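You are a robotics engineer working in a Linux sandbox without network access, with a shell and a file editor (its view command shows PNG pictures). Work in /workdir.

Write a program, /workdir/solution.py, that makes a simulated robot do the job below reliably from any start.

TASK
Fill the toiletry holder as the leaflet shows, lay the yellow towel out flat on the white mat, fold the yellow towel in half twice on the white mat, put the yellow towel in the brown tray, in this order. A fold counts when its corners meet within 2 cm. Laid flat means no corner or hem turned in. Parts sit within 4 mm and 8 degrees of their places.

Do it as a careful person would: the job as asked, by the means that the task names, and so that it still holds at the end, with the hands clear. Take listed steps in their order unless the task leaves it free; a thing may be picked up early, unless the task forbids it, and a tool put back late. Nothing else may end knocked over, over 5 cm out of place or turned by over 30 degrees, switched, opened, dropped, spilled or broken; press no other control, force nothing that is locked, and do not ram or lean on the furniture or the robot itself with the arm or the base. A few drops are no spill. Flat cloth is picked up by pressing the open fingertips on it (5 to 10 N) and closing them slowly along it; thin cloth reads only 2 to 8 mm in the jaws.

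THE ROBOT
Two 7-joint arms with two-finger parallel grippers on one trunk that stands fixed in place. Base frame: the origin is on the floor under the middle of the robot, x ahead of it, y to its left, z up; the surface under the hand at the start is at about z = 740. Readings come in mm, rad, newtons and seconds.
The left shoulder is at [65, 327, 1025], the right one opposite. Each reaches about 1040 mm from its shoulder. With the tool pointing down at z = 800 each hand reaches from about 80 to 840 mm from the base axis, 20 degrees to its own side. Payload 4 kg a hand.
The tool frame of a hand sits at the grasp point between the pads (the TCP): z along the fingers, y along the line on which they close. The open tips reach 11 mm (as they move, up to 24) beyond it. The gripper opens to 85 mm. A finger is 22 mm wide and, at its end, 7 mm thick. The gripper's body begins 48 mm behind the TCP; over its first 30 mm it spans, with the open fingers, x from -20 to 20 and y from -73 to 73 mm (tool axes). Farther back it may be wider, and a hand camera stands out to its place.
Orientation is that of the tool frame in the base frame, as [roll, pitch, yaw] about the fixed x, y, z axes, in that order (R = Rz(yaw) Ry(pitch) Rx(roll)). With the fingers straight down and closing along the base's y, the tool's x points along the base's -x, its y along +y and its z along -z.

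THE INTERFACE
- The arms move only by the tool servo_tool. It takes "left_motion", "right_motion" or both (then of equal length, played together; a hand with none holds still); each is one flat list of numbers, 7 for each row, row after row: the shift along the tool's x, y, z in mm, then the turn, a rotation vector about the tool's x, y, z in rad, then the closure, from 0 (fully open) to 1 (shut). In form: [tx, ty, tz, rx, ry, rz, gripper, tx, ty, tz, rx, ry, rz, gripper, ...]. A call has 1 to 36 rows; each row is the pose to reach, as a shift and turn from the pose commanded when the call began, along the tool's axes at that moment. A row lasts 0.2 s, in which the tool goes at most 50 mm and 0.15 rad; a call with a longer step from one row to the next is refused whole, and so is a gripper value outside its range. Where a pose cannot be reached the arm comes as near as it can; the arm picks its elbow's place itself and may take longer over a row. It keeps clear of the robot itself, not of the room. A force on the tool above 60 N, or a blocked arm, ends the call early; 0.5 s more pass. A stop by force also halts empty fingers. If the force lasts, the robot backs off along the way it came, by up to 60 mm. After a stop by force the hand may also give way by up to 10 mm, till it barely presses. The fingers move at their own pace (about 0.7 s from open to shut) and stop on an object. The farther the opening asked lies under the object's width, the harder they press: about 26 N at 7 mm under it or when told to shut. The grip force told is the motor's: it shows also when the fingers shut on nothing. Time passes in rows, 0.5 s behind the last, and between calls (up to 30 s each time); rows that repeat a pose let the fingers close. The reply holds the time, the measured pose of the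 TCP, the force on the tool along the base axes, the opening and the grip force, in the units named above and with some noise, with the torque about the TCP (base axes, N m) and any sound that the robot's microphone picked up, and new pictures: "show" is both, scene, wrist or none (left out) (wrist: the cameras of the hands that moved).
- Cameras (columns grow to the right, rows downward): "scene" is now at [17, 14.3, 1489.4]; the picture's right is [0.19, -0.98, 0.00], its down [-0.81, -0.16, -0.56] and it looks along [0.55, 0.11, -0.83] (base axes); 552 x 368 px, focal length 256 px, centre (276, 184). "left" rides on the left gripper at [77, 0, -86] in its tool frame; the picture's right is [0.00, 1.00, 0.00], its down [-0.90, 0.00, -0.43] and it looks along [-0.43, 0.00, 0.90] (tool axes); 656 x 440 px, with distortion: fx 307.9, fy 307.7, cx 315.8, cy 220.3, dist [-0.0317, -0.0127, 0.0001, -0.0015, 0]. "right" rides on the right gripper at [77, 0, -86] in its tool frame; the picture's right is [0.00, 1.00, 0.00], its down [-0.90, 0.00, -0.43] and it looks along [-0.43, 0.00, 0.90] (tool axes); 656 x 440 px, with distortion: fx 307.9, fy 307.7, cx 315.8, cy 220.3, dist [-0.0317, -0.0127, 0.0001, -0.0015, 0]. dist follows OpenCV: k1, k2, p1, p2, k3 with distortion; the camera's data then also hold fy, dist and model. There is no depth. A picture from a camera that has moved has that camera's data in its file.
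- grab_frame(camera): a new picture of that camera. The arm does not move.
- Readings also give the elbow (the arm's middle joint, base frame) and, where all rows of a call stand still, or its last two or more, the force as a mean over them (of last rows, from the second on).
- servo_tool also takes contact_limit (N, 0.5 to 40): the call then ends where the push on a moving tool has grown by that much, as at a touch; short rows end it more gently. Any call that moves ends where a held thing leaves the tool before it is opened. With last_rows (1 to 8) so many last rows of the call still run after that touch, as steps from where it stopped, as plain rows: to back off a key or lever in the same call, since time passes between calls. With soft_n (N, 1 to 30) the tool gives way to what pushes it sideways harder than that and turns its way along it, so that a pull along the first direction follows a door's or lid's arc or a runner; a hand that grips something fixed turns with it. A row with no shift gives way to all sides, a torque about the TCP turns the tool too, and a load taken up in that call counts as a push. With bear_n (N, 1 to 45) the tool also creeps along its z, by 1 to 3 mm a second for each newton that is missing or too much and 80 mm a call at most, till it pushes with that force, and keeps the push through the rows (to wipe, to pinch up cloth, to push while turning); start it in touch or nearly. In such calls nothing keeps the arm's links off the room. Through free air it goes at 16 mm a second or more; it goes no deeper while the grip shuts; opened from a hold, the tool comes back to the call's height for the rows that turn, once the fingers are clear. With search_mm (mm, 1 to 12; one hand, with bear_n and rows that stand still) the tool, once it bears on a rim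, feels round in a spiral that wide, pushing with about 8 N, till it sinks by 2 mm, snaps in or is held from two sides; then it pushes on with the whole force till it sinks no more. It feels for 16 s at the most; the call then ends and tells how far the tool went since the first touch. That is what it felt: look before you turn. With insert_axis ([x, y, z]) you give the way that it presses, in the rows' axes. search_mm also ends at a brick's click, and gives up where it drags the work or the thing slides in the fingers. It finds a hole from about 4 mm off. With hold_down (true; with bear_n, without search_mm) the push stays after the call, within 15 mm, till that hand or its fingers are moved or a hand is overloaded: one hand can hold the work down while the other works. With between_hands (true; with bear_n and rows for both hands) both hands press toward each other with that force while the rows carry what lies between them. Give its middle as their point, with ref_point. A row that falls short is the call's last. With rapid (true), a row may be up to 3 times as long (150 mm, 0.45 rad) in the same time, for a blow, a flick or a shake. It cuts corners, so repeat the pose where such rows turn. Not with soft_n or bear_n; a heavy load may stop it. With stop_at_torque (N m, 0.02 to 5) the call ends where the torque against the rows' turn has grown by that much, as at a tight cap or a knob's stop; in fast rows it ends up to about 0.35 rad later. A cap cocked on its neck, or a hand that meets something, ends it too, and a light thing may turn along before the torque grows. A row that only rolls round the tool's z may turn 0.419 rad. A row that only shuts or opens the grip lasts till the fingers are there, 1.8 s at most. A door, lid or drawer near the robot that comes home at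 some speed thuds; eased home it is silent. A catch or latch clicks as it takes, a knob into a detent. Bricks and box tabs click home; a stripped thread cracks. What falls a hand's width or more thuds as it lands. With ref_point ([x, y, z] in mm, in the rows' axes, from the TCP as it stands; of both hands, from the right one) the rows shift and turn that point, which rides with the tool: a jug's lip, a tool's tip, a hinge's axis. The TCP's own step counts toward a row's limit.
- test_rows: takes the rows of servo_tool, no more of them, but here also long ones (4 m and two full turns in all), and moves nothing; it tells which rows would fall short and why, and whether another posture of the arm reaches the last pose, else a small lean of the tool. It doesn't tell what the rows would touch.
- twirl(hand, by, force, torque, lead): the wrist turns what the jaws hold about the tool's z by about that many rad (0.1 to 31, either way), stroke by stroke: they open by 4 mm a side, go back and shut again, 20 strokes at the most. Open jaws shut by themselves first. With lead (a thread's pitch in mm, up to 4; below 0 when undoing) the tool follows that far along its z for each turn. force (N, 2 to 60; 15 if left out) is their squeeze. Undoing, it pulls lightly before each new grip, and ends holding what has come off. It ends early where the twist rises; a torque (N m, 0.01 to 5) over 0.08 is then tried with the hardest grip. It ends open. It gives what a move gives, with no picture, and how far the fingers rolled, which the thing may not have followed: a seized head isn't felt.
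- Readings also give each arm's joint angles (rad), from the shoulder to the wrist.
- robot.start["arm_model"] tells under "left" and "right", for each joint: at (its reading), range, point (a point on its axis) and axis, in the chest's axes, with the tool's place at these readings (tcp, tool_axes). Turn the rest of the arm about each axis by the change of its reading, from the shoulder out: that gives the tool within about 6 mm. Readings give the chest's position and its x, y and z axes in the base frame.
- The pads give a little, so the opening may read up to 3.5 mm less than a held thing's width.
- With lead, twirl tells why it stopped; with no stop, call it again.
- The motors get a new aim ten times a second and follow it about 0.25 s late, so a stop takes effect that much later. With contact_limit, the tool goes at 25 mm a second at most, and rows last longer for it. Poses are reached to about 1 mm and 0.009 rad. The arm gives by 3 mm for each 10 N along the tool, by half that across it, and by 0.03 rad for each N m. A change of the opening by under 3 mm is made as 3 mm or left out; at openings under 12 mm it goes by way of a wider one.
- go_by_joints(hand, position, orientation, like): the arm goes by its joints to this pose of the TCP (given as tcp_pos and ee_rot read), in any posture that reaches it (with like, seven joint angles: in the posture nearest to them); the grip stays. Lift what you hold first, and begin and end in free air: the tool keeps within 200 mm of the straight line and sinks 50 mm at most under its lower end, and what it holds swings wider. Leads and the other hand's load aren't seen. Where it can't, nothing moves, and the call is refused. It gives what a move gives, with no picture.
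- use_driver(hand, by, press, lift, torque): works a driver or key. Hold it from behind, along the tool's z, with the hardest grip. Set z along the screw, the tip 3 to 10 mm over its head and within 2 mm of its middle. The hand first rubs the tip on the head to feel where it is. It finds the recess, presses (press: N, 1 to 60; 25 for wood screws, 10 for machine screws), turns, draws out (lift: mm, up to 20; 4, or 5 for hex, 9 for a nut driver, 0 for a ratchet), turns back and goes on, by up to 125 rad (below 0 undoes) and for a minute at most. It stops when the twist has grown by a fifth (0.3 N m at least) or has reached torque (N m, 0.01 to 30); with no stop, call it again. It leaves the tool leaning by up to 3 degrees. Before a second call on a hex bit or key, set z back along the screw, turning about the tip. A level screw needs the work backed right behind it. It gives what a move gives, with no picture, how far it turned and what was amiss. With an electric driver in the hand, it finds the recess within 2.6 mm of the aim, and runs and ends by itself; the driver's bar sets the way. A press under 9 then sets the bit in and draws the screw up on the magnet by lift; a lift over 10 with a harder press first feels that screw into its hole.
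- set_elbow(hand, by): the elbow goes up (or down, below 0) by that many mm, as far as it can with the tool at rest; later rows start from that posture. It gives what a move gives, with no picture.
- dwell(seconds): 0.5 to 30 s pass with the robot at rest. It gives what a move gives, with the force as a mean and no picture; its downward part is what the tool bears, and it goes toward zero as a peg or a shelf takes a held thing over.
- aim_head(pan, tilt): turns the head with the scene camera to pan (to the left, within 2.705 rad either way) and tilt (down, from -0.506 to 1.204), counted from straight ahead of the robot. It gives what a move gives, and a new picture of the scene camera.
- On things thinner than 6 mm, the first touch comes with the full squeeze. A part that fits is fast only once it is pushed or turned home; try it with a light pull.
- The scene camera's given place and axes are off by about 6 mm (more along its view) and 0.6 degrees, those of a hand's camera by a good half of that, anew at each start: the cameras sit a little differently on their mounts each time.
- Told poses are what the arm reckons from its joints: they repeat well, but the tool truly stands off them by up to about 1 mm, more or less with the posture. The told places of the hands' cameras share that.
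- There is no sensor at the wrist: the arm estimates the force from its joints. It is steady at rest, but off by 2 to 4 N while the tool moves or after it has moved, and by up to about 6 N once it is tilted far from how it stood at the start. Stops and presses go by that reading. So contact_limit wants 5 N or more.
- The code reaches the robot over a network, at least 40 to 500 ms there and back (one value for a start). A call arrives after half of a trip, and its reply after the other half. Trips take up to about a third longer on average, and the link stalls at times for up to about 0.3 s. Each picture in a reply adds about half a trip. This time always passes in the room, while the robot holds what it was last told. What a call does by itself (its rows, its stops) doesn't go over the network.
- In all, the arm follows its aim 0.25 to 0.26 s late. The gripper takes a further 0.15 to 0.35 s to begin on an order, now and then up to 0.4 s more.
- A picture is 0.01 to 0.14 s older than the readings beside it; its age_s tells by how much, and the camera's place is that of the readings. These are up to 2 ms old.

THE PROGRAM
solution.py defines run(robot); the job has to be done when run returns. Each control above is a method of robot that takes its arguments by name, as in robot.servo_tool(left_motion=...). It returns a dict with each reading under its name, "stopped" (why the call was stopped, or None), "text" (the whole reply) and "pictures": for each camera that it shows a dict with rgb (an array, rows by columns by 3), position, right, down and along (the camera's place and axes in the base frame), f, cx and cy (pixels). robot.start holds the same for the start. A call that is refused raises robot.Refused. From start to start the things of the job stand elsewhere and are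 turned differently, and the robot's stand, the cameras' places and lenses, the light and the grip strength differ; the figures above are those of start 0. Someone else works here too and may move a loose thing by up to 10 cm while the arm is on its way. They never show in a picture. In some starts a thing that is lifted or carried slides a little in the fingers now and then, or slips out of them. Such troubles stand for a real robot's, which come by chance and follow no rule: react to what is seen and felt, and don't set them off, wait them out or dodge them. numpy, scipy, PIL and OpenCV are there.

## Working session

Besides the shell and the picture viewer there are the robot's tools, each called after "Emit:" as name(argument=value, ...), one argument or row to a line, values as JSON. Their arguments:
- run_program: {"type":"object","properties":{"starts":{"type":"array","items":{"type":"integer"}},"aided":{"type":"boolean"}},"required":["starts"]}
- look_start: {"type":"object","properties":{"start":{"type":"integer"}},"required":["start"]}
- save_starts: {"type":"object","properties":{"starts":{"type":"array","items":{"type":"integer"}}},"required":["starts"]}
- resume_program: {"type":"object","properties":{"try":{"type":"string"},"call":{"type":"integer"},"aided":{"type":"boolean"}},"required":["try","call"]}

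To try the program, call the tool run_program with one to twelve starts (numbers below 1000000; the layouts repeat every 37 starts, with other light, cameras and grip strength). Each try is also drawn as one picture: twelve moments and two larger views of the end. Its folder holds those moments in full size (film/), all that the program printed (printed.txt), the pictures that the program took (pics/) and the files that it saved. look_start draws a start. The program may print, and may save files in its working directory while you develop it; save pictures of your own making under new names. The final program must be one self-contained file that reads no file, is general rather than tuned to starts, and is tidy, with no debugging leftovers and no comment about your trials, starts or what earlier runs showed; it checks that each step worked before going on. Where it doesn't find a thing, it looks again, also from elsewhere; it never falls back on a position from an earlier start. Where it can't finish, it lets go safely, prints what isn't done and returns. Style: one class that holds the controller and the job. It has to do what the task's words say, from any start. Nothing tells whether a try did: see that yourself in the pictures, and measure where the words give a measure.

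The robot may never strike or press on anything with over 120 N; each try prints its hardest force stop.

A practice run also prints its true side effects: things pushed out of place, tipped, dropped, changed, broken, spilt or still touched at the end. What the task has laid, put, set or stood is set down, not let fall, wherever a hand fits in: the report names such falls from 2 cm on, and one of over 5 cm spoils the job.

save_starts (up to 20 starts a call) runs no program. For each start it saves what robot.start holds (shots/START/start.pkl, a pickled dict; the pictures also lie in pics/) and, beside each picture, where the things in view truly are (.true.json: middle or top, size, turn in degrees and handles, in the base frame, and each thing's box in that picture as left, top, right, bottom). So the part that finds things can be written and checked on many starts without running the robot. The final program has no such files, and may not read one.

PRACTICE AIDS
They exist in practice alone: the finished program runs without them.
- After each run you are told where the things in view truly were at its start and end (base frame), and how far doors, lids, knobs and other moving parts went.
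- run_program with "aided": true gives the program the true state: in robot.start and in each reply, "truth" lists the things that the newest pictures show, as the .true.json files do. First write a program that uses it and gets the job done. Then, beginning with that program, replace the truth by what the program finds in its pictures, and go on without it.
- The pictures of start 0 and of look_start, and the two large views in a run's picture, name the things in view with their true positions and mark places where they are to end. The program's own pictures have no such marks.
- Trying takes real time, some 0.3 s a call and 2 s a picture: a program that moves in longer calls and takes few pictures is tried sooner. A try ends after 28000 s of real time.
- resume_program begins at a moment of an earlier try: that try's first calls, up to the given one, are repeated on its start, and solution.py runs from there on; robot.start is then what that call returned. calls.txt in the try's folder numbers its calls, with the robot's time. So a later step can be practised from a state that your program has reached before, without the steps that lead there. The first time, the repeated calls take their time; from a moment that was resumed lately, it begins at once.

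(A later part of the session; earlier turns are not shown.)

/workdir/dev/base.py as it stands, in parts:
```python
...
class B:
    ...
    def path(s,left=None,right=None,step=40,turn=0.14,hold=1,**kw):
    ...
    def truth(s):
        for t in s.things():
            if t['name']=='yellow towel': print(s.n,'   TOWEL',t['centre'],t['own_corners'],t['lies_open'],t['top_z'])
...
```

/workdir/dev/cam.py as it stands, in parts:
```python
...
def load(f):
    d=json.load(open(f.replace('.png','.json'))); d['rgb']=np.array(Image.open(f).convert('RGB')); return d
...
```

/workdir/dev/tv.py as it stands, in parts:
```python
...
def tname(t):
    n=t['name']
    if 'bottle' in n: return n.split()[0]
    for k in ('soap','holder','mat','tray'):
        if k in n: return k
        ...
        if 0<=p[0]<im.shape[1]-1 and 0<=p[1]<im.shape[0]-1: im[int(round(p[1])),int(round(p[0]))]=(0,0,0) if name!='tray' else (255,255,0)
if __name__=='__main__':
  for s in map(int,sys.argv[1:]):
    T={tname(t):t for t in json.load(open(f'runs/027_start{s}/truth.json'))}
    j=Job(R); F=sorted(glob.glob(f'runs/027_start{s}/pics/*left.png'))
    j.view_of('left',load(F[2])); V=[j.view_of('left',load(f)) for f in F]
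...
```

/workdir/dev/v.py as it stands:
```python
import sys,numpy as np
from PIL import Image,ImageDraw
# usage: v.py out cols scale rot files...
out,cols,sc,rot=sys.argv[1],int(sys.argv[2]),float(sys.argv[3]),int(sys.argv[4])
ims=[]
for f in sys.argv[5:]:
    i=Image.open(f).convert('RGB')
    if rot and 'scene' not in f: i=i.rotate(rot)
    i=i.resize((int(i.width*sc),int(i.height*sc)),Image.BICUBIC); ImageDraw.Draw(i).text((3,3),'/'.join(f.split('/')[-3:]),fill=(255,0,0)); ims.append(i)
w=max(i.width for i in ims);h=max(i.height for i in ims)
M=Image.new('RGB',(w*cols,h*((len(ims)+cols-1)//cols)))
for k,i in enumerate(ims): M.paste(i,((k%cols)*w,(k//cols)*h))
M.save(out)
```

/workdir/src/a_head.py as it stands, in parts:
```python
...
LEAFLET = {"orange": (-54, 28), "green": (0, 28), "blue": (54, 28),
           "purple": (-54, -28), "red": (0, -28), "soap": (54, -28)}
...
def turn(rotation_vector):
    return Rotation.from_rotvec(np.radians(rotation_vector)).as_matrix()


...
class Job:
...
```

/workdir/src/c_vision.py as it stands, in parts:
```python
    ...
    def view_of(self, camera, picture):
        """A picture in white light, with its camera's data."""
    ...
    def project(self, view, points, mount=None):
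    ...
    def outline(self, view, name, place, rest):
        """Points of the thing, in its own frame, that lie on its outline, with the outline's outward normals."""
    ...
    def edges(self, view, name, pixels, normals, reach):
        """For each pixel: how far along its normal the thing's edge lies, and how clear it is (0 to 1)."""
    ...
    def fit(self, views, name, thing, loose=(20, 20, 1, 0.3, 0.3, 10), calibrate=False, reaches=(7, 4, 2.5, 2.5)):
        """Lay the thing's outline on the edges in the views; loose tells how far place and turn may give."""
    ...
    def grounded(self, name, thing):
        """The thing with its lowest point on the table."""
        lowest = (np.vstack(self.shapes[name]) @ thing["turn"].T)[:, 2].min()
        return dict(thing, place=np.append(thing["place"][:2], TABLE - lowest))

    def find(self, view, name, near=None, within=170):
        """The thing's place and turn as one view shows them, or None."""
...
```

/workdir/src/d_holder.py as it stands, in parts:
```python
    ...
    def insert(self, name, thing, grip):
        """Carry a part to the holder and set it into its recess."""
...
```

```bash
cd /workdir; cat > dev/tv2.py <<'E'
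import sys; sys.path.insert(0,'dev')
exec(open('dev/tv.py').read().split("if __name__")[0])
for s in range(1,7):
    T={tname(t):t for t in json.load(open(f'runs/027_start{s}/truth.json'))}
    F=sorted(glob.glob(f'runs/027_start{s}/pics/*left.png')); out=[]
    j=Job(R); j.view_of('left',load(F[2])); V=[j.view_of('left',load(f)) for f in F]
    H0=j.find(V[4],'holder')
    for r in ((14,8,4),(6,3,2.5)): H0=j.fit(V[3:6],'holder',j.grounded('holder',H0),(20,20,.1,1,1,10),True,r)
    for v in V:
        if j.find(v,'holder'):
            H=j.fit([v],'holder',H0,(20,20,20,.01,.01,10)); d=H0['place']-v['origin']
            if H['support']>0.6: out.append('%d:%.1f%%'%(np.linalg.norm(d),100*(H['place']-H0['place'])@d/(d@d)))
    print(s,V[0]['focal'],V[0]['dist'],j.mount['left'],' '.join(out))
E
python3 dev/tv2.py
```

```text
1 [307.9 307.7] [-0.03 -0.01  0.   -0.    0.  ] [-0.36  1.04  2.07  0.25  0.1  -0.  ] 425:0.4% 527:0.8% 469:0.7% 235:0.0% 233:0.0% 233:-0.0% 315:0.3% 333:0.3% 349:0.5%
2 [307.9 307.7] [-0.03 -0.01  0.   -0.    0.  ] [ 3.97  0.42  4.85 -0.1  -0.08 -0.08] 387:0.7% 534:1.7% 506:1.6% 234:0.0% 233:-0.0% 233:-0.0% 429:1.0% 371:0.8% 340:0.5% 441:1.1%
3 [307.9 307.7] [-0.03 -0.01  0.   -0.    0.  ] [ 1.98  2.52 -0.27 -0.27  0.27  0.01] 458:0.3% 491:0.3% 470:0.5% 234:-0.0% 234:-0.0% 234:0.1% 330:0.1% 316:0.6% 354:-0.0% 291:0.6%
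4 [307.9 307.7] [-0.03 -0.01  0.   -0.    0.  ] [ 3.01  0.17 -4.05 -0.1   0.18  0.13] 427:0.3% 513:0.7% 484:0.6% 233:-0.0% 234:0.0% 234:-0.0% 398:0.5% 349:0.3% 333:0.2% 406:0.8% 335:0.6% 338:0.7%
5 [307.9 307.7] [-0.03 -0.01  0.   -0.    0.  ] [-2.22 -1.23 -2.58 -0.02 -0.01 -0.03] 329:0.2% 598:0.4% 234:0.0% 234:-0.1% 233:0.0% 338:-0.0% 407:0.3% 330:0.3% 387:0.3%
6 [307.9 307.7] [-0.03 -0.01  0.   -0.    0.  ] [0.27 4.46 0.17 0.49 0.11 0.15] 532:0.6% 232:0.0% 233:-0.0% 234:0.0% 325:0.2% 293:0.5% 343:0.1% 321:0.0%
```

```bash
cd /workdir; cat > dev/tv3.py <<'E'
import sys; sys.path.insert(0,'dev')
exec(open('dev/tv.py').read().split("if __name__")[0])
for s in range(1,7):
    F=sorted(glob.glob(f'runs/027_start{s}/pics/*left.png')); out=[]
    j=Job(R); j.view_of('left',load(F[2])); V=[j.view_of('left',load(f)) for f in F]
    H0=j.find(V[4],'holder')
    for r in ((14,8,4),(6,3,2.5)): H0=j.fit(V[3:6],'holder',j.grounded('holder',H0),(20,20,.1,1,1,10),True,r)
    M=[]
    for v in V:
        if j.find(v,'holder'):
            H=j.fit([v],'holder',H0,(20,20,20,.01,.01,10))
            if H['support']>0.6:
                P,N=j.outline(v,'holder',H['place'],H['turn']); px=j.project(v,H['place']+P@H['turn'].T); o,w=j.edges(v,'holder',px,N,2.5); g=(w>0.5)&(P[:,2]>13.9)
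                M.append((v,P[g],N[g],(px+o[:,None]*N)[g]))
    C=np.array(list(LEAFLET.values()),float)
    def res(x):
        r=[]
        for v,P,N,G in M:
            Q=P.copy(); outer=(abs(P[:,0])>85)|(abs(P[:,1])>53); k=np.linalg.norm(P[:,None,:2]-C,axis=2).argmin(1); k[(P[:,0]>27)&(P[:,1]<0)]=5
            c=C[k]; d=P[:,:2]-c; slot=(k==5)[:,None]
            Q[:,:2]=np.where(outer[:,None],P[:,:2]*(1+x[0:2]/[176,112]),c*(1+x[2:4]/[54,56])+np.where(slot,d*(1+x[5:7]/[52,22])+x[7:9],d*(1+x[4]/34)))
            w=dict(v,focal=v['focal']*(1+x[9]/100))
            r.append(((j.project(w,H0['place']+[x[10],x[11],0]+Q@(turn(x[12:15])@H0['turn']).T,j.mount['left']+x[15:21])-G)*N).sum(1)+x[21])
        return np.concatenate(r+[x[15:21]/[3,3,3,.4,.4,.4]])
    o=least_squares(res,np.zeros(22),loss='cauchy'); x=o.x
    print(s,'LW',x[:2],'pitch',x[2:4],'D',x[4:5],'slot',x[5:9],'f%',x[9:10],'mount',j.mount['left']+x[15:21],'swell',x[21:],'rms',np.median(abs(o.fun)).round(2))
E
python3 dev/tv3.py
```

```text
1 LW [-0.38 -0.39] pitch [-0.03  0.05] D [-0.48] slot [ 0.22  0.33  0.03 -0.06] f% [-0.01] mount [-1.15  0.97  2.59  0.24  0.31 -0.06] swell [0.44] rms 0.23
2 LW [-2.1 -1.7] pitch [-0.29 -0.24] D [-0.46] slot [-0.11  0.23 -0.03 -0.21] f% [-0.44] mount [ 3.79 -0.13  7.87 -0.18 -0.05 -0.05] swell [1.02] rms 0.23
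3 LW [0.2  0.01] pitch [0.07 0.12] D [-0.39] slot [ 0.32  0.27 -0.02 -0.07] f% [0.2] mount [ 3.07  3.18 -0.89 -0.13 -0.03  0.24] swell [0.24] rms 0.19
4 LW [-0.97 -0.89] pitch [-0.14  0.01] D [-0.46] slot [ 0.25  0.51  0.01 -0.02] f% [0.17] mount [ 2.53 -0.57 -3.32 -0.26  0.3   0.08] swell [0.57] rms 0.2
5 LW [-0.62 -0.48] pitch [-0.09  0.01] D [-0.33] slot [0.32 0.49 0.06 0.05] f% [-0.08] mount [-1.96 -0.79 -1.73  0.1  -0.06 -0.06] swell [0.32] rms 0.15
6 LW [-0.03 -0.04] pitch [0.09 0.08] D [-0.7] slot [ 0.23  0.19 -0.04 -0.07] f% [0.22] mount [ 0.76  3.18 -0.06  0.16 -0.01  0.21] swell [0.21] rms 0.19
```

Emit:
run_program(
  starts=[0,27,6,13],
  aided=true,
)

```text
start 0: the program ran to its end; ended at 216 s after 100 calls; force stops 0; side effects: none; picture: runs/028_start0/film.png
truly, at the start (base frame, mm): toiletry holder middle [435.0, 549.0, 754.0], turned -17.0 degrees; orange hair wash bottle middle [586.0, 602.0, 783.0], turned -42.0 degrees; green hair balm bottle middle [634.0, 525.0, 783.0], turned -119.0 degrees; blue shower gel bottle middle [673.0, 648.0, 783.0], turned 15.0 degrees; purple hand cream bottle middle [402.0, 429.0, 783.0], turned 156.0 degrees; red bath foam bottle middle [633.0, 399.0, 783.0], turned 165.0 degrees; pink soap bar middle [487.0, 404.0, 762.0], turned -100.0 degrees; yellow towel middle [440.0, -202.0, 752.0], its own corners [[359.0, -99.0, 743.0], [433.0, -375.0, 745.0], [514.0, -292.0, 743.0], [450.0, -35.0, 761.0]], 46% lying open; white mat top [530.0, 150.0, 742.0], turned -90.0 degrees; brown tray top [666.0, -171.0, 745.0], turned -71.0 degrees; brown tray middle [666.0, -171.0, 752.0], turned -71.0 degrees
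truly, at the end (base frame, mm): toiletry holder middle [434.0, 550.0, 754.0], turned -17.0 degrees; orange hair wash bottle middle [391.0, 592.0, 791.0], turned -42.0 degrees; green hair balm bottle middle [442.0, 576.0, 791.0], turned -119.0 degrees; blue shower gel bottle middle [495.0, 560.0, 791.0], turned 16.0 degrees; purple hand cream bottle middle [374.0, 538.0, 791.0], turned 156.0 degrees; red bath foam bottle middle [426.0, 523.0, 791.0], turned 165.0 degrees; pink soap bar middle [476.0, 507.0, 770.0], turned -17.0 degrees; yellow towel middle [440.0, -202.0, 752.0], its own corners [[359.0, -99.0, 743.0], [433.0, -375.0, 745.0], [514.0, -292.0, 743.0], [450.0, -35.0, 761.0]], 46% lying open; white mat top [530.0, 150.0, 742.0], turned -90.0 degrees; brown tray top [666.0, -171.0, 745.0], turned -71.0 degrees

start 27: the program ran to its end; ended at 137 s after 63 calls; force stops 0; side effects: bath hand cream is still touched; picture: runs/028_start27/film.png
truly, at the start (base frame, mm): toiletry holder middle [548.0, 262.0, 755.0], turned -68.0 degrees; orange hair wash bottle middle [706.0, 337.0, 783.0], turned 126.0 degrees; green hair balm bottle middle [728.0, 277.0, 783.0], turned -109.0 degrees; blue shower gel bottle middle [505.0, 415.0, 783.0], turned 109.0 degrees; purple hand cream bottle middle [899.0, 357.0, 783.0], turned 114.0 degrees; red bath foam bottle middle [678.0, 412.0, 783.0], turned 3.0 degrees; pink soap bar middle [721.0, 523.0, 762.0], turned -42.0 degrees; yellow towel middle [529.0, -331.0, 752.0], its own corners [[453.0, -225.0, 743.0], [515.0, -504.0, 745.0], [599.0, -424.0, 743.0], [546.0, -165.0, 761.0]], 45% lying open; white mat top [630.0, 50.0, 742.0], turned -90.0 degrees; brown tray top [763.0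, -282.0, 745.0], turned -77.0 degrees; brown tray middle [763.0, -282.0, 752.0], turned -77.0 degrees
truly, at the end (base frame, mm): toiletry holder middle [548.0, 261.0, 755.0], turned -69.0 degrees; orange hair wash bottle middle [554.0, 322.0, 792.0], turned 125.0 degrees; green hair balm bottle middle [574.0, 271.0, 792.0], turned -109.0 degrees; blue shower gel bottle middle [595.0, 222.0, 793.0], turned 106.0 degrees; purple hand cream bottle middle [503.0, 303.0, 895.0], turned 110.0 degrees; red bath foam bottle middle [678.0, 412.0, 783.0], turned 3.0 degrees; pink soap bar middle [721.0, 523.0, 762.0], turned -42.0 degrees; yellow towel middle [529.0, -331.0, 752.0], its own corners [[453.0, -225.0, 743.0], [515.0, -504.0, 745.0], [599.0, -424.0, 743.0], [546.0, -165.0, 761.0]], 45% lying open; white mat top [630.0, 50.0, 742.0], turned -90.0 degrees; brown tray top [763.0, -282.0, 745.0], turned -77.0 degrees
purple the holder is not in view
ert(name, *self.take(name))
    ~~~~~~~~~~~^^^^^^^^^^^^^^^^^^^^^^^^
  File "solution.py", line 669, in g
    try: r = f(self, *a, **k)
             ~^^^^^^^^^^^^^^^
  File "solution.py", line 584, in insert
    raise Setback("the holder is not in view")
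<run_path>.Setback: the holder is not in view

start 6: the program ran to its end; ended at 175 s after 93 calls; force stops 0; side effects: bath soap is still touched; picture: runs/028_start6/film.png
truly, at the start (base frame, mm): toiletry holder middle [611.0, 237.0, 756.0], turned 3.0 degrees; orange hair wash bottle middle [699.0, 360.0, 783.0], turned 160.0 degrees; green hair balm bottle middle [746.0, 241.0, 783.0], turned -79.0 degrees; blue shower gel bottle middle [489.0, 368.0, 783.0], turned 160.0 degrees; purple hand cream bottle middle [780.0, 343.0, 783.0], turned 81.0 degrees; red bath foam bottle middle [651.0, 437.0, 783.0], turned -149.0 degrees; pink soap bar middle [581.0, 429.0, 762.0], turned -167.0 degrees; yellow towel middle [532.0, -364.0, 752.0], its own corners [[448.0, -263.0, 743.0], [530.0, -537.0, 745.0], [608.0, -452.0, 743.0], [537.0, -197.0, 761.0]], 46% lying open; white mat top [630.0, 50.0, 742.0], turned -90.0 degrees; brown tray top [826.0, -282.0, 745.0], turned -105.0 degrees
truly, at the end (base frame, mm): toiletry holder middle [611.0, 237.0, 756.0], turned 3.0 degrees; orange hair wash bottle middle [556.0, 264.0, 792.0], turned 160.0 degrees; green hair balm bottle middle [609.0, 265.0, 792.0], turned -79.0 degrees; blue shower gel bottle middle [663.0, 269.0, 792.0], turned 161.0 degrees; purple hand cream bottle middle [558.0, 207.0, 793.0], turned 79.0 degrees; red bath foam bottle middle [613.0, 210.0, 793.0], turned -149.0 degrees; pink soap bar middle [665.0, 214.0, 880.0], turned -177.0 degrees; yellow towel middle [532.0, -364.0, 752.0], its own corners [[448.0, -263.0, 743.0], [530.0, -537.0, 745.0], [608.0, -452.0, 743.0], [537.0, -197.0, 761.0]], 46% lying open; white mat top [630.0, 50.0, 742.0],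 turned -90.0 degrees; brown tray top [826.0, -282.0, 745.0], turned -105.0 degrees; toiletry leaflet middle [983.0, 149.0, 873.0], turned -71.0 degrees
soap the holder is not in view
ert(name, *self.take(name))
    ~~~~~~~~~~~^^^^^^^^^^^^^^^^^^^^^^^^
  File "solution.py", line 669, in g
    try: r = f(self, *a, **k)
             ~^^^^^^^^^^^^^^^
  File "solution.py", line 584, in insert
    raise Setback("the holder is not in view")
<run_path>.Setback: the holder is not in view

start 13: the program ran to its end; ended at 184 s after 95 calls; force stops 0; side effects: bath soap is still touched; picture: runs/028_start13/film.png
truly, at the start (base frame, mm): toiletry holder middle [513.0, 407.0, 754.0], turned -98.0 degrees; orange hair wash bottle middle [641.0, 356.0, 783.0], turned 107.0 degrees; green hair balm bottle middle [819.0, 445.0, 783.0], turned -117.0 degrees; blue shower gel bottle middle [527.0, 554.0, 783.0], turned 61.0 degrees; purple hand cream bottle middle [691.0, 610.0, 783.0], turned 122.0 degrees; red bath foam bottle middle [675.0, 451.0, 783.0], turned 0.0 degrees; pink soap bar middle [750.0, 410.0, 762.0], turned -107.0 degrees; yellow towel middle [466.0, -288.0, 752.0], its own corners [[386.0, -184.0, 743.0], [458.0, -461.0, 745.0], [539.0, -379.0, 743.0], [477.0, -121.0, 761.0]], 45% lying open; white mat top [580.0, 100.0, 742.0], turned -90.0 degrees; brown tray top [737.0, -224.0, 745.0], turned -90.0 degrees; brown tray middle [737.0, -224.0, 752.0], turned -90.0 degrees
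truly, at the end (base frame, mm): toiletry holder middle [513.0, 407.0, 754.0], turned -98.0 degrees; orange hair wash bottle middle [548.0, 456.0, 791.0], turned 107.0 degrees; green hair balm bottle middle [540.0, 402.0, 791.0], turned -117.0 degrees; blue shower gel bottle middle [533.0, 349.0, 791.0], turned 60.0 degrees; purple hand cream bottle middle [492.0, 464.0, 791.0], turned 122.0 degrees; red bath foam bottle middle [485.0, 410.0, 791.0], turned 1.0 degrees; pink soap bar middle [477.0, 358.0, 877.0], turned -98.0 degrees; yellow towel middle [466.0, -288.0, 752.0], its own corners [[386.0, -184.0, 743.0], [458.0, -461.0, 745.0], [539.0, -379.0, 743.0], [477.0, -121.0, 761.0]], 45% lying open; white mat top [580.0, 100.0, 742.0], turned -90.0 degrees; brown tray top [737.0, -224.0, 745.0], turned -90.0 degrees
soap the holder is not in view
ert(name, *self.take(name))
    ~~~~~~~~~~~^^^^^^^^^^^^^^^^^^^^^^^^
  File "solution.py", line 669, in g
    try: r = f(self, *a, **k)
             ~^^^^^^^^^^^^^^^
  File "solution.py", line 584, in insert
    raise Setback("the holder is not in view")
<run_path>.Setback: the holder is not in view
```

```bash
cd /workdir; cut -c1-260 runs/028_start0/log.txt | head -70
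```

```text
      TOWEL [[359, -99, 743], [433, -375, 745], [514, -292, 743], [450, -35, 761]] 0.46 773.0
1 go_by {'hand': 'right'} r n0 p[450.4, -330.3, 1050.3] F[1.0, 1.1, -1.1] w85.3 g0.1  12.2 12
2 go_by {'hand': 'left'} l n0 p[449.5, 330.2, 1050.3] F[0.4, -0.6, -0.3] w85.3 g0.0  24.9 26
3 servo  r n5 p[429.6, -479.9, 1053.6] F[-0.1, 0.7, -1.0] w85.3 g0.0  26.8 28
4 servo  l n6 p[560.6, 440.2, 1113.1] F[-0.6, -0.9, 2.1] w85.3 g0.0  28.8 30
5 grab_ {'camera': 'left'}   None 32
    > taken
  . fit [[<left 5>], holder, {[433.1 548.4 754. ] yaw -16.0 tilt 0.0 score 0.73}] -> {[432.4 548.8 749.8] yaw -17.2 tilt 0.1 score 0.73 support 0.79}
  . find [<left 5>, holder] -> {[432.4 548.8 749.8] yaw -17.2 tilt 0.1 score 0.73 support 0.79}
  . fit [[<left 5>], orange, {[694.9 -93.8 756. ] yaw -168.0 tilt 90.0 score 0.48}] -> {[704.  -87.9 756. ] yaw -164.8 tilt 90.0 score 0.48 support 0.27}
  . find [<left 5>, orange] -> None
  . fit [[<left 5>], green, {[635.1 523.8 783. ] yaw 0.0 tilt 0.0 score 0.74}] -> {[632.8 523.3 783. ] yaw -0.2 tilt 0.0 score 0.74 support 1.00}
  . find [<left 5>, green] -> {[632.8 523.3 783. ] yaw -0.2 tilt 0.0 score 0.74 support 1.00}
  . find [<left 5>, blue] -> None
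  . fit [[<left 5>], purple, {[397.8 427.4 783. ] yaw 0.0 tilt 0.0 score 0.55}] -> {[401.8 429.3 783. ] yaw -1.0 tilt 0.0 score 0.55 support 0.83}
  . fit [[<left 5>], purple, {[364.8 410.9 756. ] yaw -156.0 tilt 90.0 score 0.40}] -> {[364.  414.8 756. ] yaw 15.1 tilt 90.0 score 0.40 support 0.16}
  . find [<left 5>, purple] -> {[401.8 429.3 783. ] yaw -1.0 tilt 0.0 score 0.55 support 0.83}
  . fit [[<left 5>], red, {[634.  393.3 783. ] yaw 0.0 tilt 0.0 score 0.59}] -> {[631.1 398.  783. ] yaw -0.3 tilt 0.0 score 0.59 support 0.89}
  . find [<left 5>, red] -> {[631.1 398.  783. ] yaw -0.3 tilt 0.0 score 0.59 support 0.89}
  . fit [[<left 5>], soap, {[483.8 401.8 762.5] yaw 80.0 tilt 0.0 score 0.80}] -> {[484.5 402.7 762.5] yaw 80.0 tilt 0.0 score 0.80 support 0.85}
  . fit [[<left 5>], soap, {[482.3 397.3 750. ] yaw 40.0 tilt 90.0 score 0.51}] -> {[483.6 399.7 750. ] yaw 40.4 tilt 90.0 score 0.51 support 0.25}
  . fit [[<left 5>], soap, {[485.3 403.3 765. ] yaw 80.0 tilt 90.0 score 0.83}] -> {[485.5 403.8 765. ] yaw 151.1 tilt 90.0 score 0.83 support 0.76}
  . find [<left 5>, soap] -> {[484.5 402.7 762.5] yaw 80.0 tilt 0.0 score 0.80 support 0.85}
6 servo  l n5 p[600.6, 280.0, 1113.9] F[0.0, 0.5, 0.3] w85.3 g0.0  35.0 42
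7 grab_ {'camera': 'left'}   None 44
    > taken
  . find [<left 7>, holder] -> None
  . fit [[<left 7>], orange, {[694.7 -91.  756. ] yaw -168.0 tilt 90.0 score 0.43}] -> {[702.7 -89.  756. ] yaw -164.4 tilt 90.0 score 0.43 support 0.42}
  . find [<left 7>, orange] -> None
  . find [<left 7>, green] -> None
  . find [<left 7>, blue] -> None
  . fit [[<left 7>], purple, {[394.8 431.3 783. ] yaw 0.0 tilt 0.0 score 0.45}] -> {[403.  428.6 783. ] yaw -0.7 tilt 0.1 score 0.45 support 0.34}
  . find [<left 7>, purple] -> {[403.  428.6 783. ] yaw -0.7 tilt 0.1 score 0.45 support 0.34}
  . fit [[<left 7>], red, {[632.8 398.9 783. ] yaw 0.0 tilt 0.0 score 0.82}] -> {[631.9 397.3 783. ] yaw -0.3 tilt 0.0 score 0.82 support 1.00}
  . find [<left 7>, red] -> {[631.9 397.3 783. ] yaw -0.3 tilt 0.0 score 0.82 support 1.00}
  . fit [[<left 7>], soap, {[485.3 402.6 762.5] yaw 80.0 tilt 0.0 score 0.80}] -> {[485.4 402.3 762.5] yaw 79.3 tilt 0.0 score 0.80 support 0.83}
  . fit [[<left 7>], soap, {[482.3 404.1 750. ] yaw 80.0 tilt 90.0 score 0.56}] -> {[491.8 402.6 750. ] yaw 79.1 tilt 90.0 score 0.56 support 0.50}
  . fit [[<left 7>], soap, {[486.8 401.1 765. ] yaw 80.0 tilt 90.0 score 0.78}] -> {[488.8 401.4 765. ] yaw -109.9 tilt 90.0 score 0.78 support 0.63}
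  . find [<left 7>, soap] -> {[485.4 402.3 762.5] yaw 79.3 tilt 0.0 score 0.80 support 0.83}
8 servo  l n9 p[517.9, 599.6, 1112.9] F[0.0, -1.2, -0.1] w85.3 g0.0  41.2 52
9 grab_ {'camera': 'left'}   None 54
    > taken
  . fit [[<left 9>], holder, {[432.8 549.3 754. ] yaw -16.0 tilt 0.0 score 0.84}] -> {[432.7 547.6 750.9] yaw -17.3 tilt 0.1 score 0.84 support 0.88}
  . find [<left 9>, holder] -> {[432.7 547.6 750.9] yaw -17.3 tilt 0.1 score 0.84 support 0.88}
  . fit [[<left 9>], orange, {[585.3 600.3 783. ] yaw 0.0 tilt 0.0 score 0.76}] -> {[585.4 601.2 783. ] yaw -0.1 tilt 0.0 score 0.76 support 1.00}
  . find [<left 9>, orange] -> {[585.4 601.2 783. ] yaw -0.1 tilt 0.0 score 0.76 support 1.00}
  . fit [[<left 9>], green, {[633.6 521.3 783. ] yaw 0.0 tilt 0.0 score 0.59}] -> {[632.8 523.6 783. ] yaw -1.8 tilt 0.0 score 0.59 support 0.95}
  . fit [[<left 9>], green, {[650.1 497.3 756. ] yaw -48.0 tilt 90.0 score 0.40}] -> {[650.8 497.9 756. ] yaw -125.4 tilt 90.0 score 0.40 support 0.18}
  . find [<left 9>, green] -> {[632.8 523.6 783. ] yaw -1.8 tilt 0.0 score 0.59 support 0.95}
  . fit [[<left 9>], blue, {[673.7 646.9 783. ] yaw 0.0 tilt 0.0 score 0.79}] -> {[672. 647. 783.] yaw -0.3 tilt 0.0 score 0.79 support 0.86}
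  . fit [[<left 9>], blue, {[681.2 645.4 756. ] yaw -12.0 tilt 90.0 score 0.45}] -> {[676.2 645.7 756. ] yaw 157.7 tilt 90.0 score 0.45 support 0.32}
  . find [<left 9>, blue] -> {[672. 647. 783.] yaw -0.3 tilt 0.0 score 0.79 support 0.86}
  . fit [[<left 9>], purple, {[400.1 427.9 783. ] yaw 0.0 tilt 0.0 score 0.51}] -> {[401.6 429.5 783. ] yaw 0.2 tilt 0.0 score 0.51 support 0.74}
  . fit [[<left 9>], purple, {[385.1 405.4 756. ] yaw -120.0 tilt 90.0 score 0.48}] -> {[389.4 410.7 756. ] yaw 57.9 tilt 90.0 score 0.48 support 0.44}
  . find [<left 9>, purple] -> {[401.6 429.5 783. ] yaw 0.2 tilt 0.0 score 0.51 support 0.74}
  . fit [[<left 9>], red, {[631.1 397.2 783. ] yaw 0.0 tilt 0.0 score 0.50}] -> {[631.6 397.2 783. ] yaw 0.1 tilt 0.0 score 0.50 support 0.76}
  . fit [[<left 9>], red, {[638.6 371.7 756. ] yaw -72.0 tilt 90.0 score 0.47}] -> {[635.  385.2 756. ] yaw 106.9 tilt 90.0 score 0.47 support 0.56}
  . find [<left 9>, red] -> {[631.6 397.2 783. ] yaw 0.1 tilt 0.0 score 0.50 support 0.76}
  . fit [[<left 9>], soap, {[485.2 402.4 762.5] yaw 80.0 tilt 0.0 score 0.75}] -> {[485.6 404.  762.5] yaw 78.7 tilt 0.0 score 0.75 support 0.64}
  . fit [[<left 9>], soap, {[482.2 388.9 750. ] yaw 50.0 tilt 90.0 score 0.46}] -> {[481.2 391.2 750. ] yaw 42.6 tilt 90.0 score 0.46 support 0.17}
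  . fit [[<left 9>], soap, {[485.2 400.9 765. ] yaw 80.0 tilt 90.0 score 0.76}] -> {[485.6 404.1 765. ] yaw -18.4 tilt 90.0 score 0.76 support 0.71}
  . find [<left 9>, soap] -> {[485.6 404.  762.5] yaw 78.7 tilt 0.0 score 0.75 support 0.64}
10 servo  l n19 p[432.6, 548.4, 904.2] F[0.3, 0.3, -0.2] w85.3 g0.1  50.4 67
11 grab_ {'camera': 'left'}   None 69
    > taken
12 servo  l n14 p[432.9, 547.1, 904.4] F[-0.2, -0.6, 1.5] w85.3 g0.0  54.3 72
13 grab_ {'camera': 'left'}   None 74
    > taken
14 servo  l n14 p[432.9, 548.1, 903.9] F[-0.1, -0.3, 0.2] w85.3 g0.0  58.3 77
15 grab_ {'camera': 'left'}   None 80
```

```bash
cd /workdir; for s in 0 27 6 13; do echo == $s; grep -A1 -E "contact_limit': 6|search_mm" runs/028_start$s/log.txt | grep -v '^--' | grep -v "servo  l" | cut -c1-170 | sed "s/{'contact_limit': 6}//"; grep -B1 "contact_limit': 6" runs/028_start$s/log.txt | grep -c .; done | head -60; tail -12 runs/028_start27/log.txt | head -3 | cut -c1-200; python3 dev/v.py dev/a.png 3 0.8 0 $(for s in 27 6 13; do ls runs/028_start$s/pics/*left.png | tail -2 | head -1; done) $(ls runs/028_start0/pics/*left.png | tail -6)
```

```text
== 0
27 servo  l n14 p[390.8, 590.2, 839.3] F[-0.1, 0.1, 0.8] w24.1 g25.7 stopped in row 14 (left hand): the force on the tool changed by as much as was as
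    > stopped in row 14 (left hand): the force on the tool changed by as much as was asked; the commanded pose now lies on the row's line, as far along as the tool got
41 servo  l n14 p[441.7, 574.5, 840.2] F[-0.1, -0.3, 0.9] w23.5 g25.1 stopped in row 12 (left hand): the force on the tool changed by as much as was a
    > stopped in row 12 (left hand): the force on the tool changed by as much as was asked; the commanded pose now lies on the row's line, as far along as the tool got
55 servo  l n14 p[486.0, 554.7, 848.2] F[0.1, -2.1, 1.6] w23.5 g25.8 stopped in row 11 (left hand): the force on the tool changed by as much as was as
    > stopped in row 11 (left hand): the force on the tool changed by as much as was asked; the commanded pose now lies on the row's line, as far along as the tool got
69 servo  l n14 p[373.8, 537.2, 839.8] F[0.3, 0.3, 0.9] w24.1 g25.8 stopped in row 13 (left hand): the force on the tool changed by as much as was ask
    > stopped in row 13 (left hand): the force on the tool changed by as much as was asked; the commanded pose now lies on the row's line, as far along as the tool got
83 servo  l n14 p[426.1, 521.0, 839.5] F[1.0, -0.6, 1.8] w23.5 g25.5 stopped in row 14 (left hand): the force on the tool changed by as much as was as
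    > stopped in row 14 (left hand): the force on the tool changed by as much as was asked; the commanded pose now lies on the row's line, as far along as the tool got
97 servo  l n14 p[491.2, 501.7, 803.8] F[-0.6, -0.4, 0.3] w20.0 g25.7 stopped in row 13 (left hand): the force on the tool changed by as much as was a
    > stopped in row 13 (left hand): the force on the tool changed by as much as was asked; the commanded pose now lies on the row's line, as far along as the tool got
17
== 27
23 servo  l n14 p[553.6, 321.9, 841.3] F[1.0, 1.4, 1.1] w23.6 g40.2 stopped in row 12 (left hand): the force on the tool changed by as much as was ask
    > stopped in row 12 (left hand): the force on the tool changed by as much as was asked; the commanded pose now lies on the row's line, as far along as the tool got
37 servo  l n14 p[566.7, 272.2, 847.1] F[-2.9, 1.7, 0.4] w23.6 g40.0 stopped in row 11 (left hand): the force on the tool changed by as much as was as
    > stopped in row 11 (left hand): the force on the tool changed by as much as was asked; the commanded pose now lies on the row's line, as far along as the tool got
51 servo  l n14 p[594.3, 222.3, 842.6] F[-0.4, 0.7, 1.9] w23.6 g41.0 stopped in row 13 (left hand): the force on the tool changed by as much as was as
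    > stopped in row 13 (left hand): the force on the tool changed by as much as was asked; the commanded pose now lies on the row's line, as far along as the tool got
8
== 6
25 servo  l n14 p[555.3, 264.3, 841.7] F[0.1, -0.6, 0.1] w24.0 g38.4 stopped in row 13 (left hand): the force on the tool changed by as much as was as
    > stopped in row 13 (left hand): the force on the tool changed by as much as was asked; the commanded pose now lies on the row's line, as far along as the tool got
39 servo  l n14 p[600.6, 266.6, 844.1] F[0.6, -1.6, 0.6] w24.0 g40.0 stopped in row 13 (left hand): the force on the tool changed by as much as was as
    > stopped in row 13 (left hand): the force on the tool changed by as much as was asked; the commanded pose now lies on the row's line, as far along as the tool got
53 servo  l n14 p[663.2, 270.3, 840.7] F[0.1, -0.3, -0.9] w24.0 g41.2 stopped in row 13 (left hand): the force on the tool changed by as much as was a
    > stopped in row 13 (left hand): the force on the tool changed by as much as was asked; the commanded pose now lies on the row's line, as far along as the tool got
67 servo  l n14 p[551.0, 207.5, 848.1] F[0.1, -0.8, 1.3] w23.6 g39.0 stopped in row 11 (left hand): the force on the tool changed by as much as was as
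    > stopped in row 11 (left hand): the force on the tool changed by as much as was asked; the commanded pose now lies on the row's line, as far along as the tool got
81 servo  l n14 p[613.4, 210.2, 842.7] F[0.0, -1.2, -0.3] w23.6 g40.2 stopped in row 13 (left hand): the force on the tool changed by as much as was a
    > stopped in row 13 (left hand): the force on the tool changed by as much as was asked; the commanded pose now lies on the row's line, as far along as the tool got
14
== 13
27 servo  l n14 p[548.4, 455.1, 841.5] F[-0.2, 1.2, 1.2] w24.1 g39.2 stopped in row 12 (left hand): the force on the tool changed by as much as was as
    > stopped in row 12 (left hand): the force on the tool changed by as much as was asked; the commanded pose now lies on the row's line, as far along as the tool got
41 servo  l n14 p[531.4, 400.4, 842.3] F[-0.8, 0.6, -1.9] w23.5 g40.1 stopped in row 12 (left hand): the force on the tool changed by as much as was a
    > stopped in row 12 (left hand): the force on the tool changed by as much as was asked; the commanded pose now lies on the row's line, as far along as the tool got
55 servo  l n14 p[531.9, 347.9, 840.6] F[-0.7, -0.6, -1.4] w23.5 g39.9 stopped in row 13 (left hand): the force on the tool changed by as much as was 
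    > stopped in row 13 (left hand): the force on the tool changed by as much as was asked; the commanded pose now lies on the row's line, as far along as the tool got
69 servo  l n14 p[484.7, 460.2, 841.9] F[-1.6, -0.4, 0.2] w23.5 g39.9 stopped in row 13 (left hand): the force on the tool changed by as much as was a
    > stopped in row 13 (left hand): the force on the tool changed by as much as was asked; the commanded pose now lies on the row's line, as far along as the tool got
83 servo  l n14 p[484.7, 409.6, 841.1] F[-2.1, 0.2, 0.1] w24.1 g39.4 stopped in row 13 (left hand): the force on the tool changed by as much as was as
    > stopped in row 13 (left hand): the force on the tool changed by as much as was asked; the commanded pose now lies on the row's line, as far along as the tool got
14
    self.fill_holder()
    ~~~~~~~~~~~~~~~~^^
  File "solution.py", line 609, in fill_holder
```

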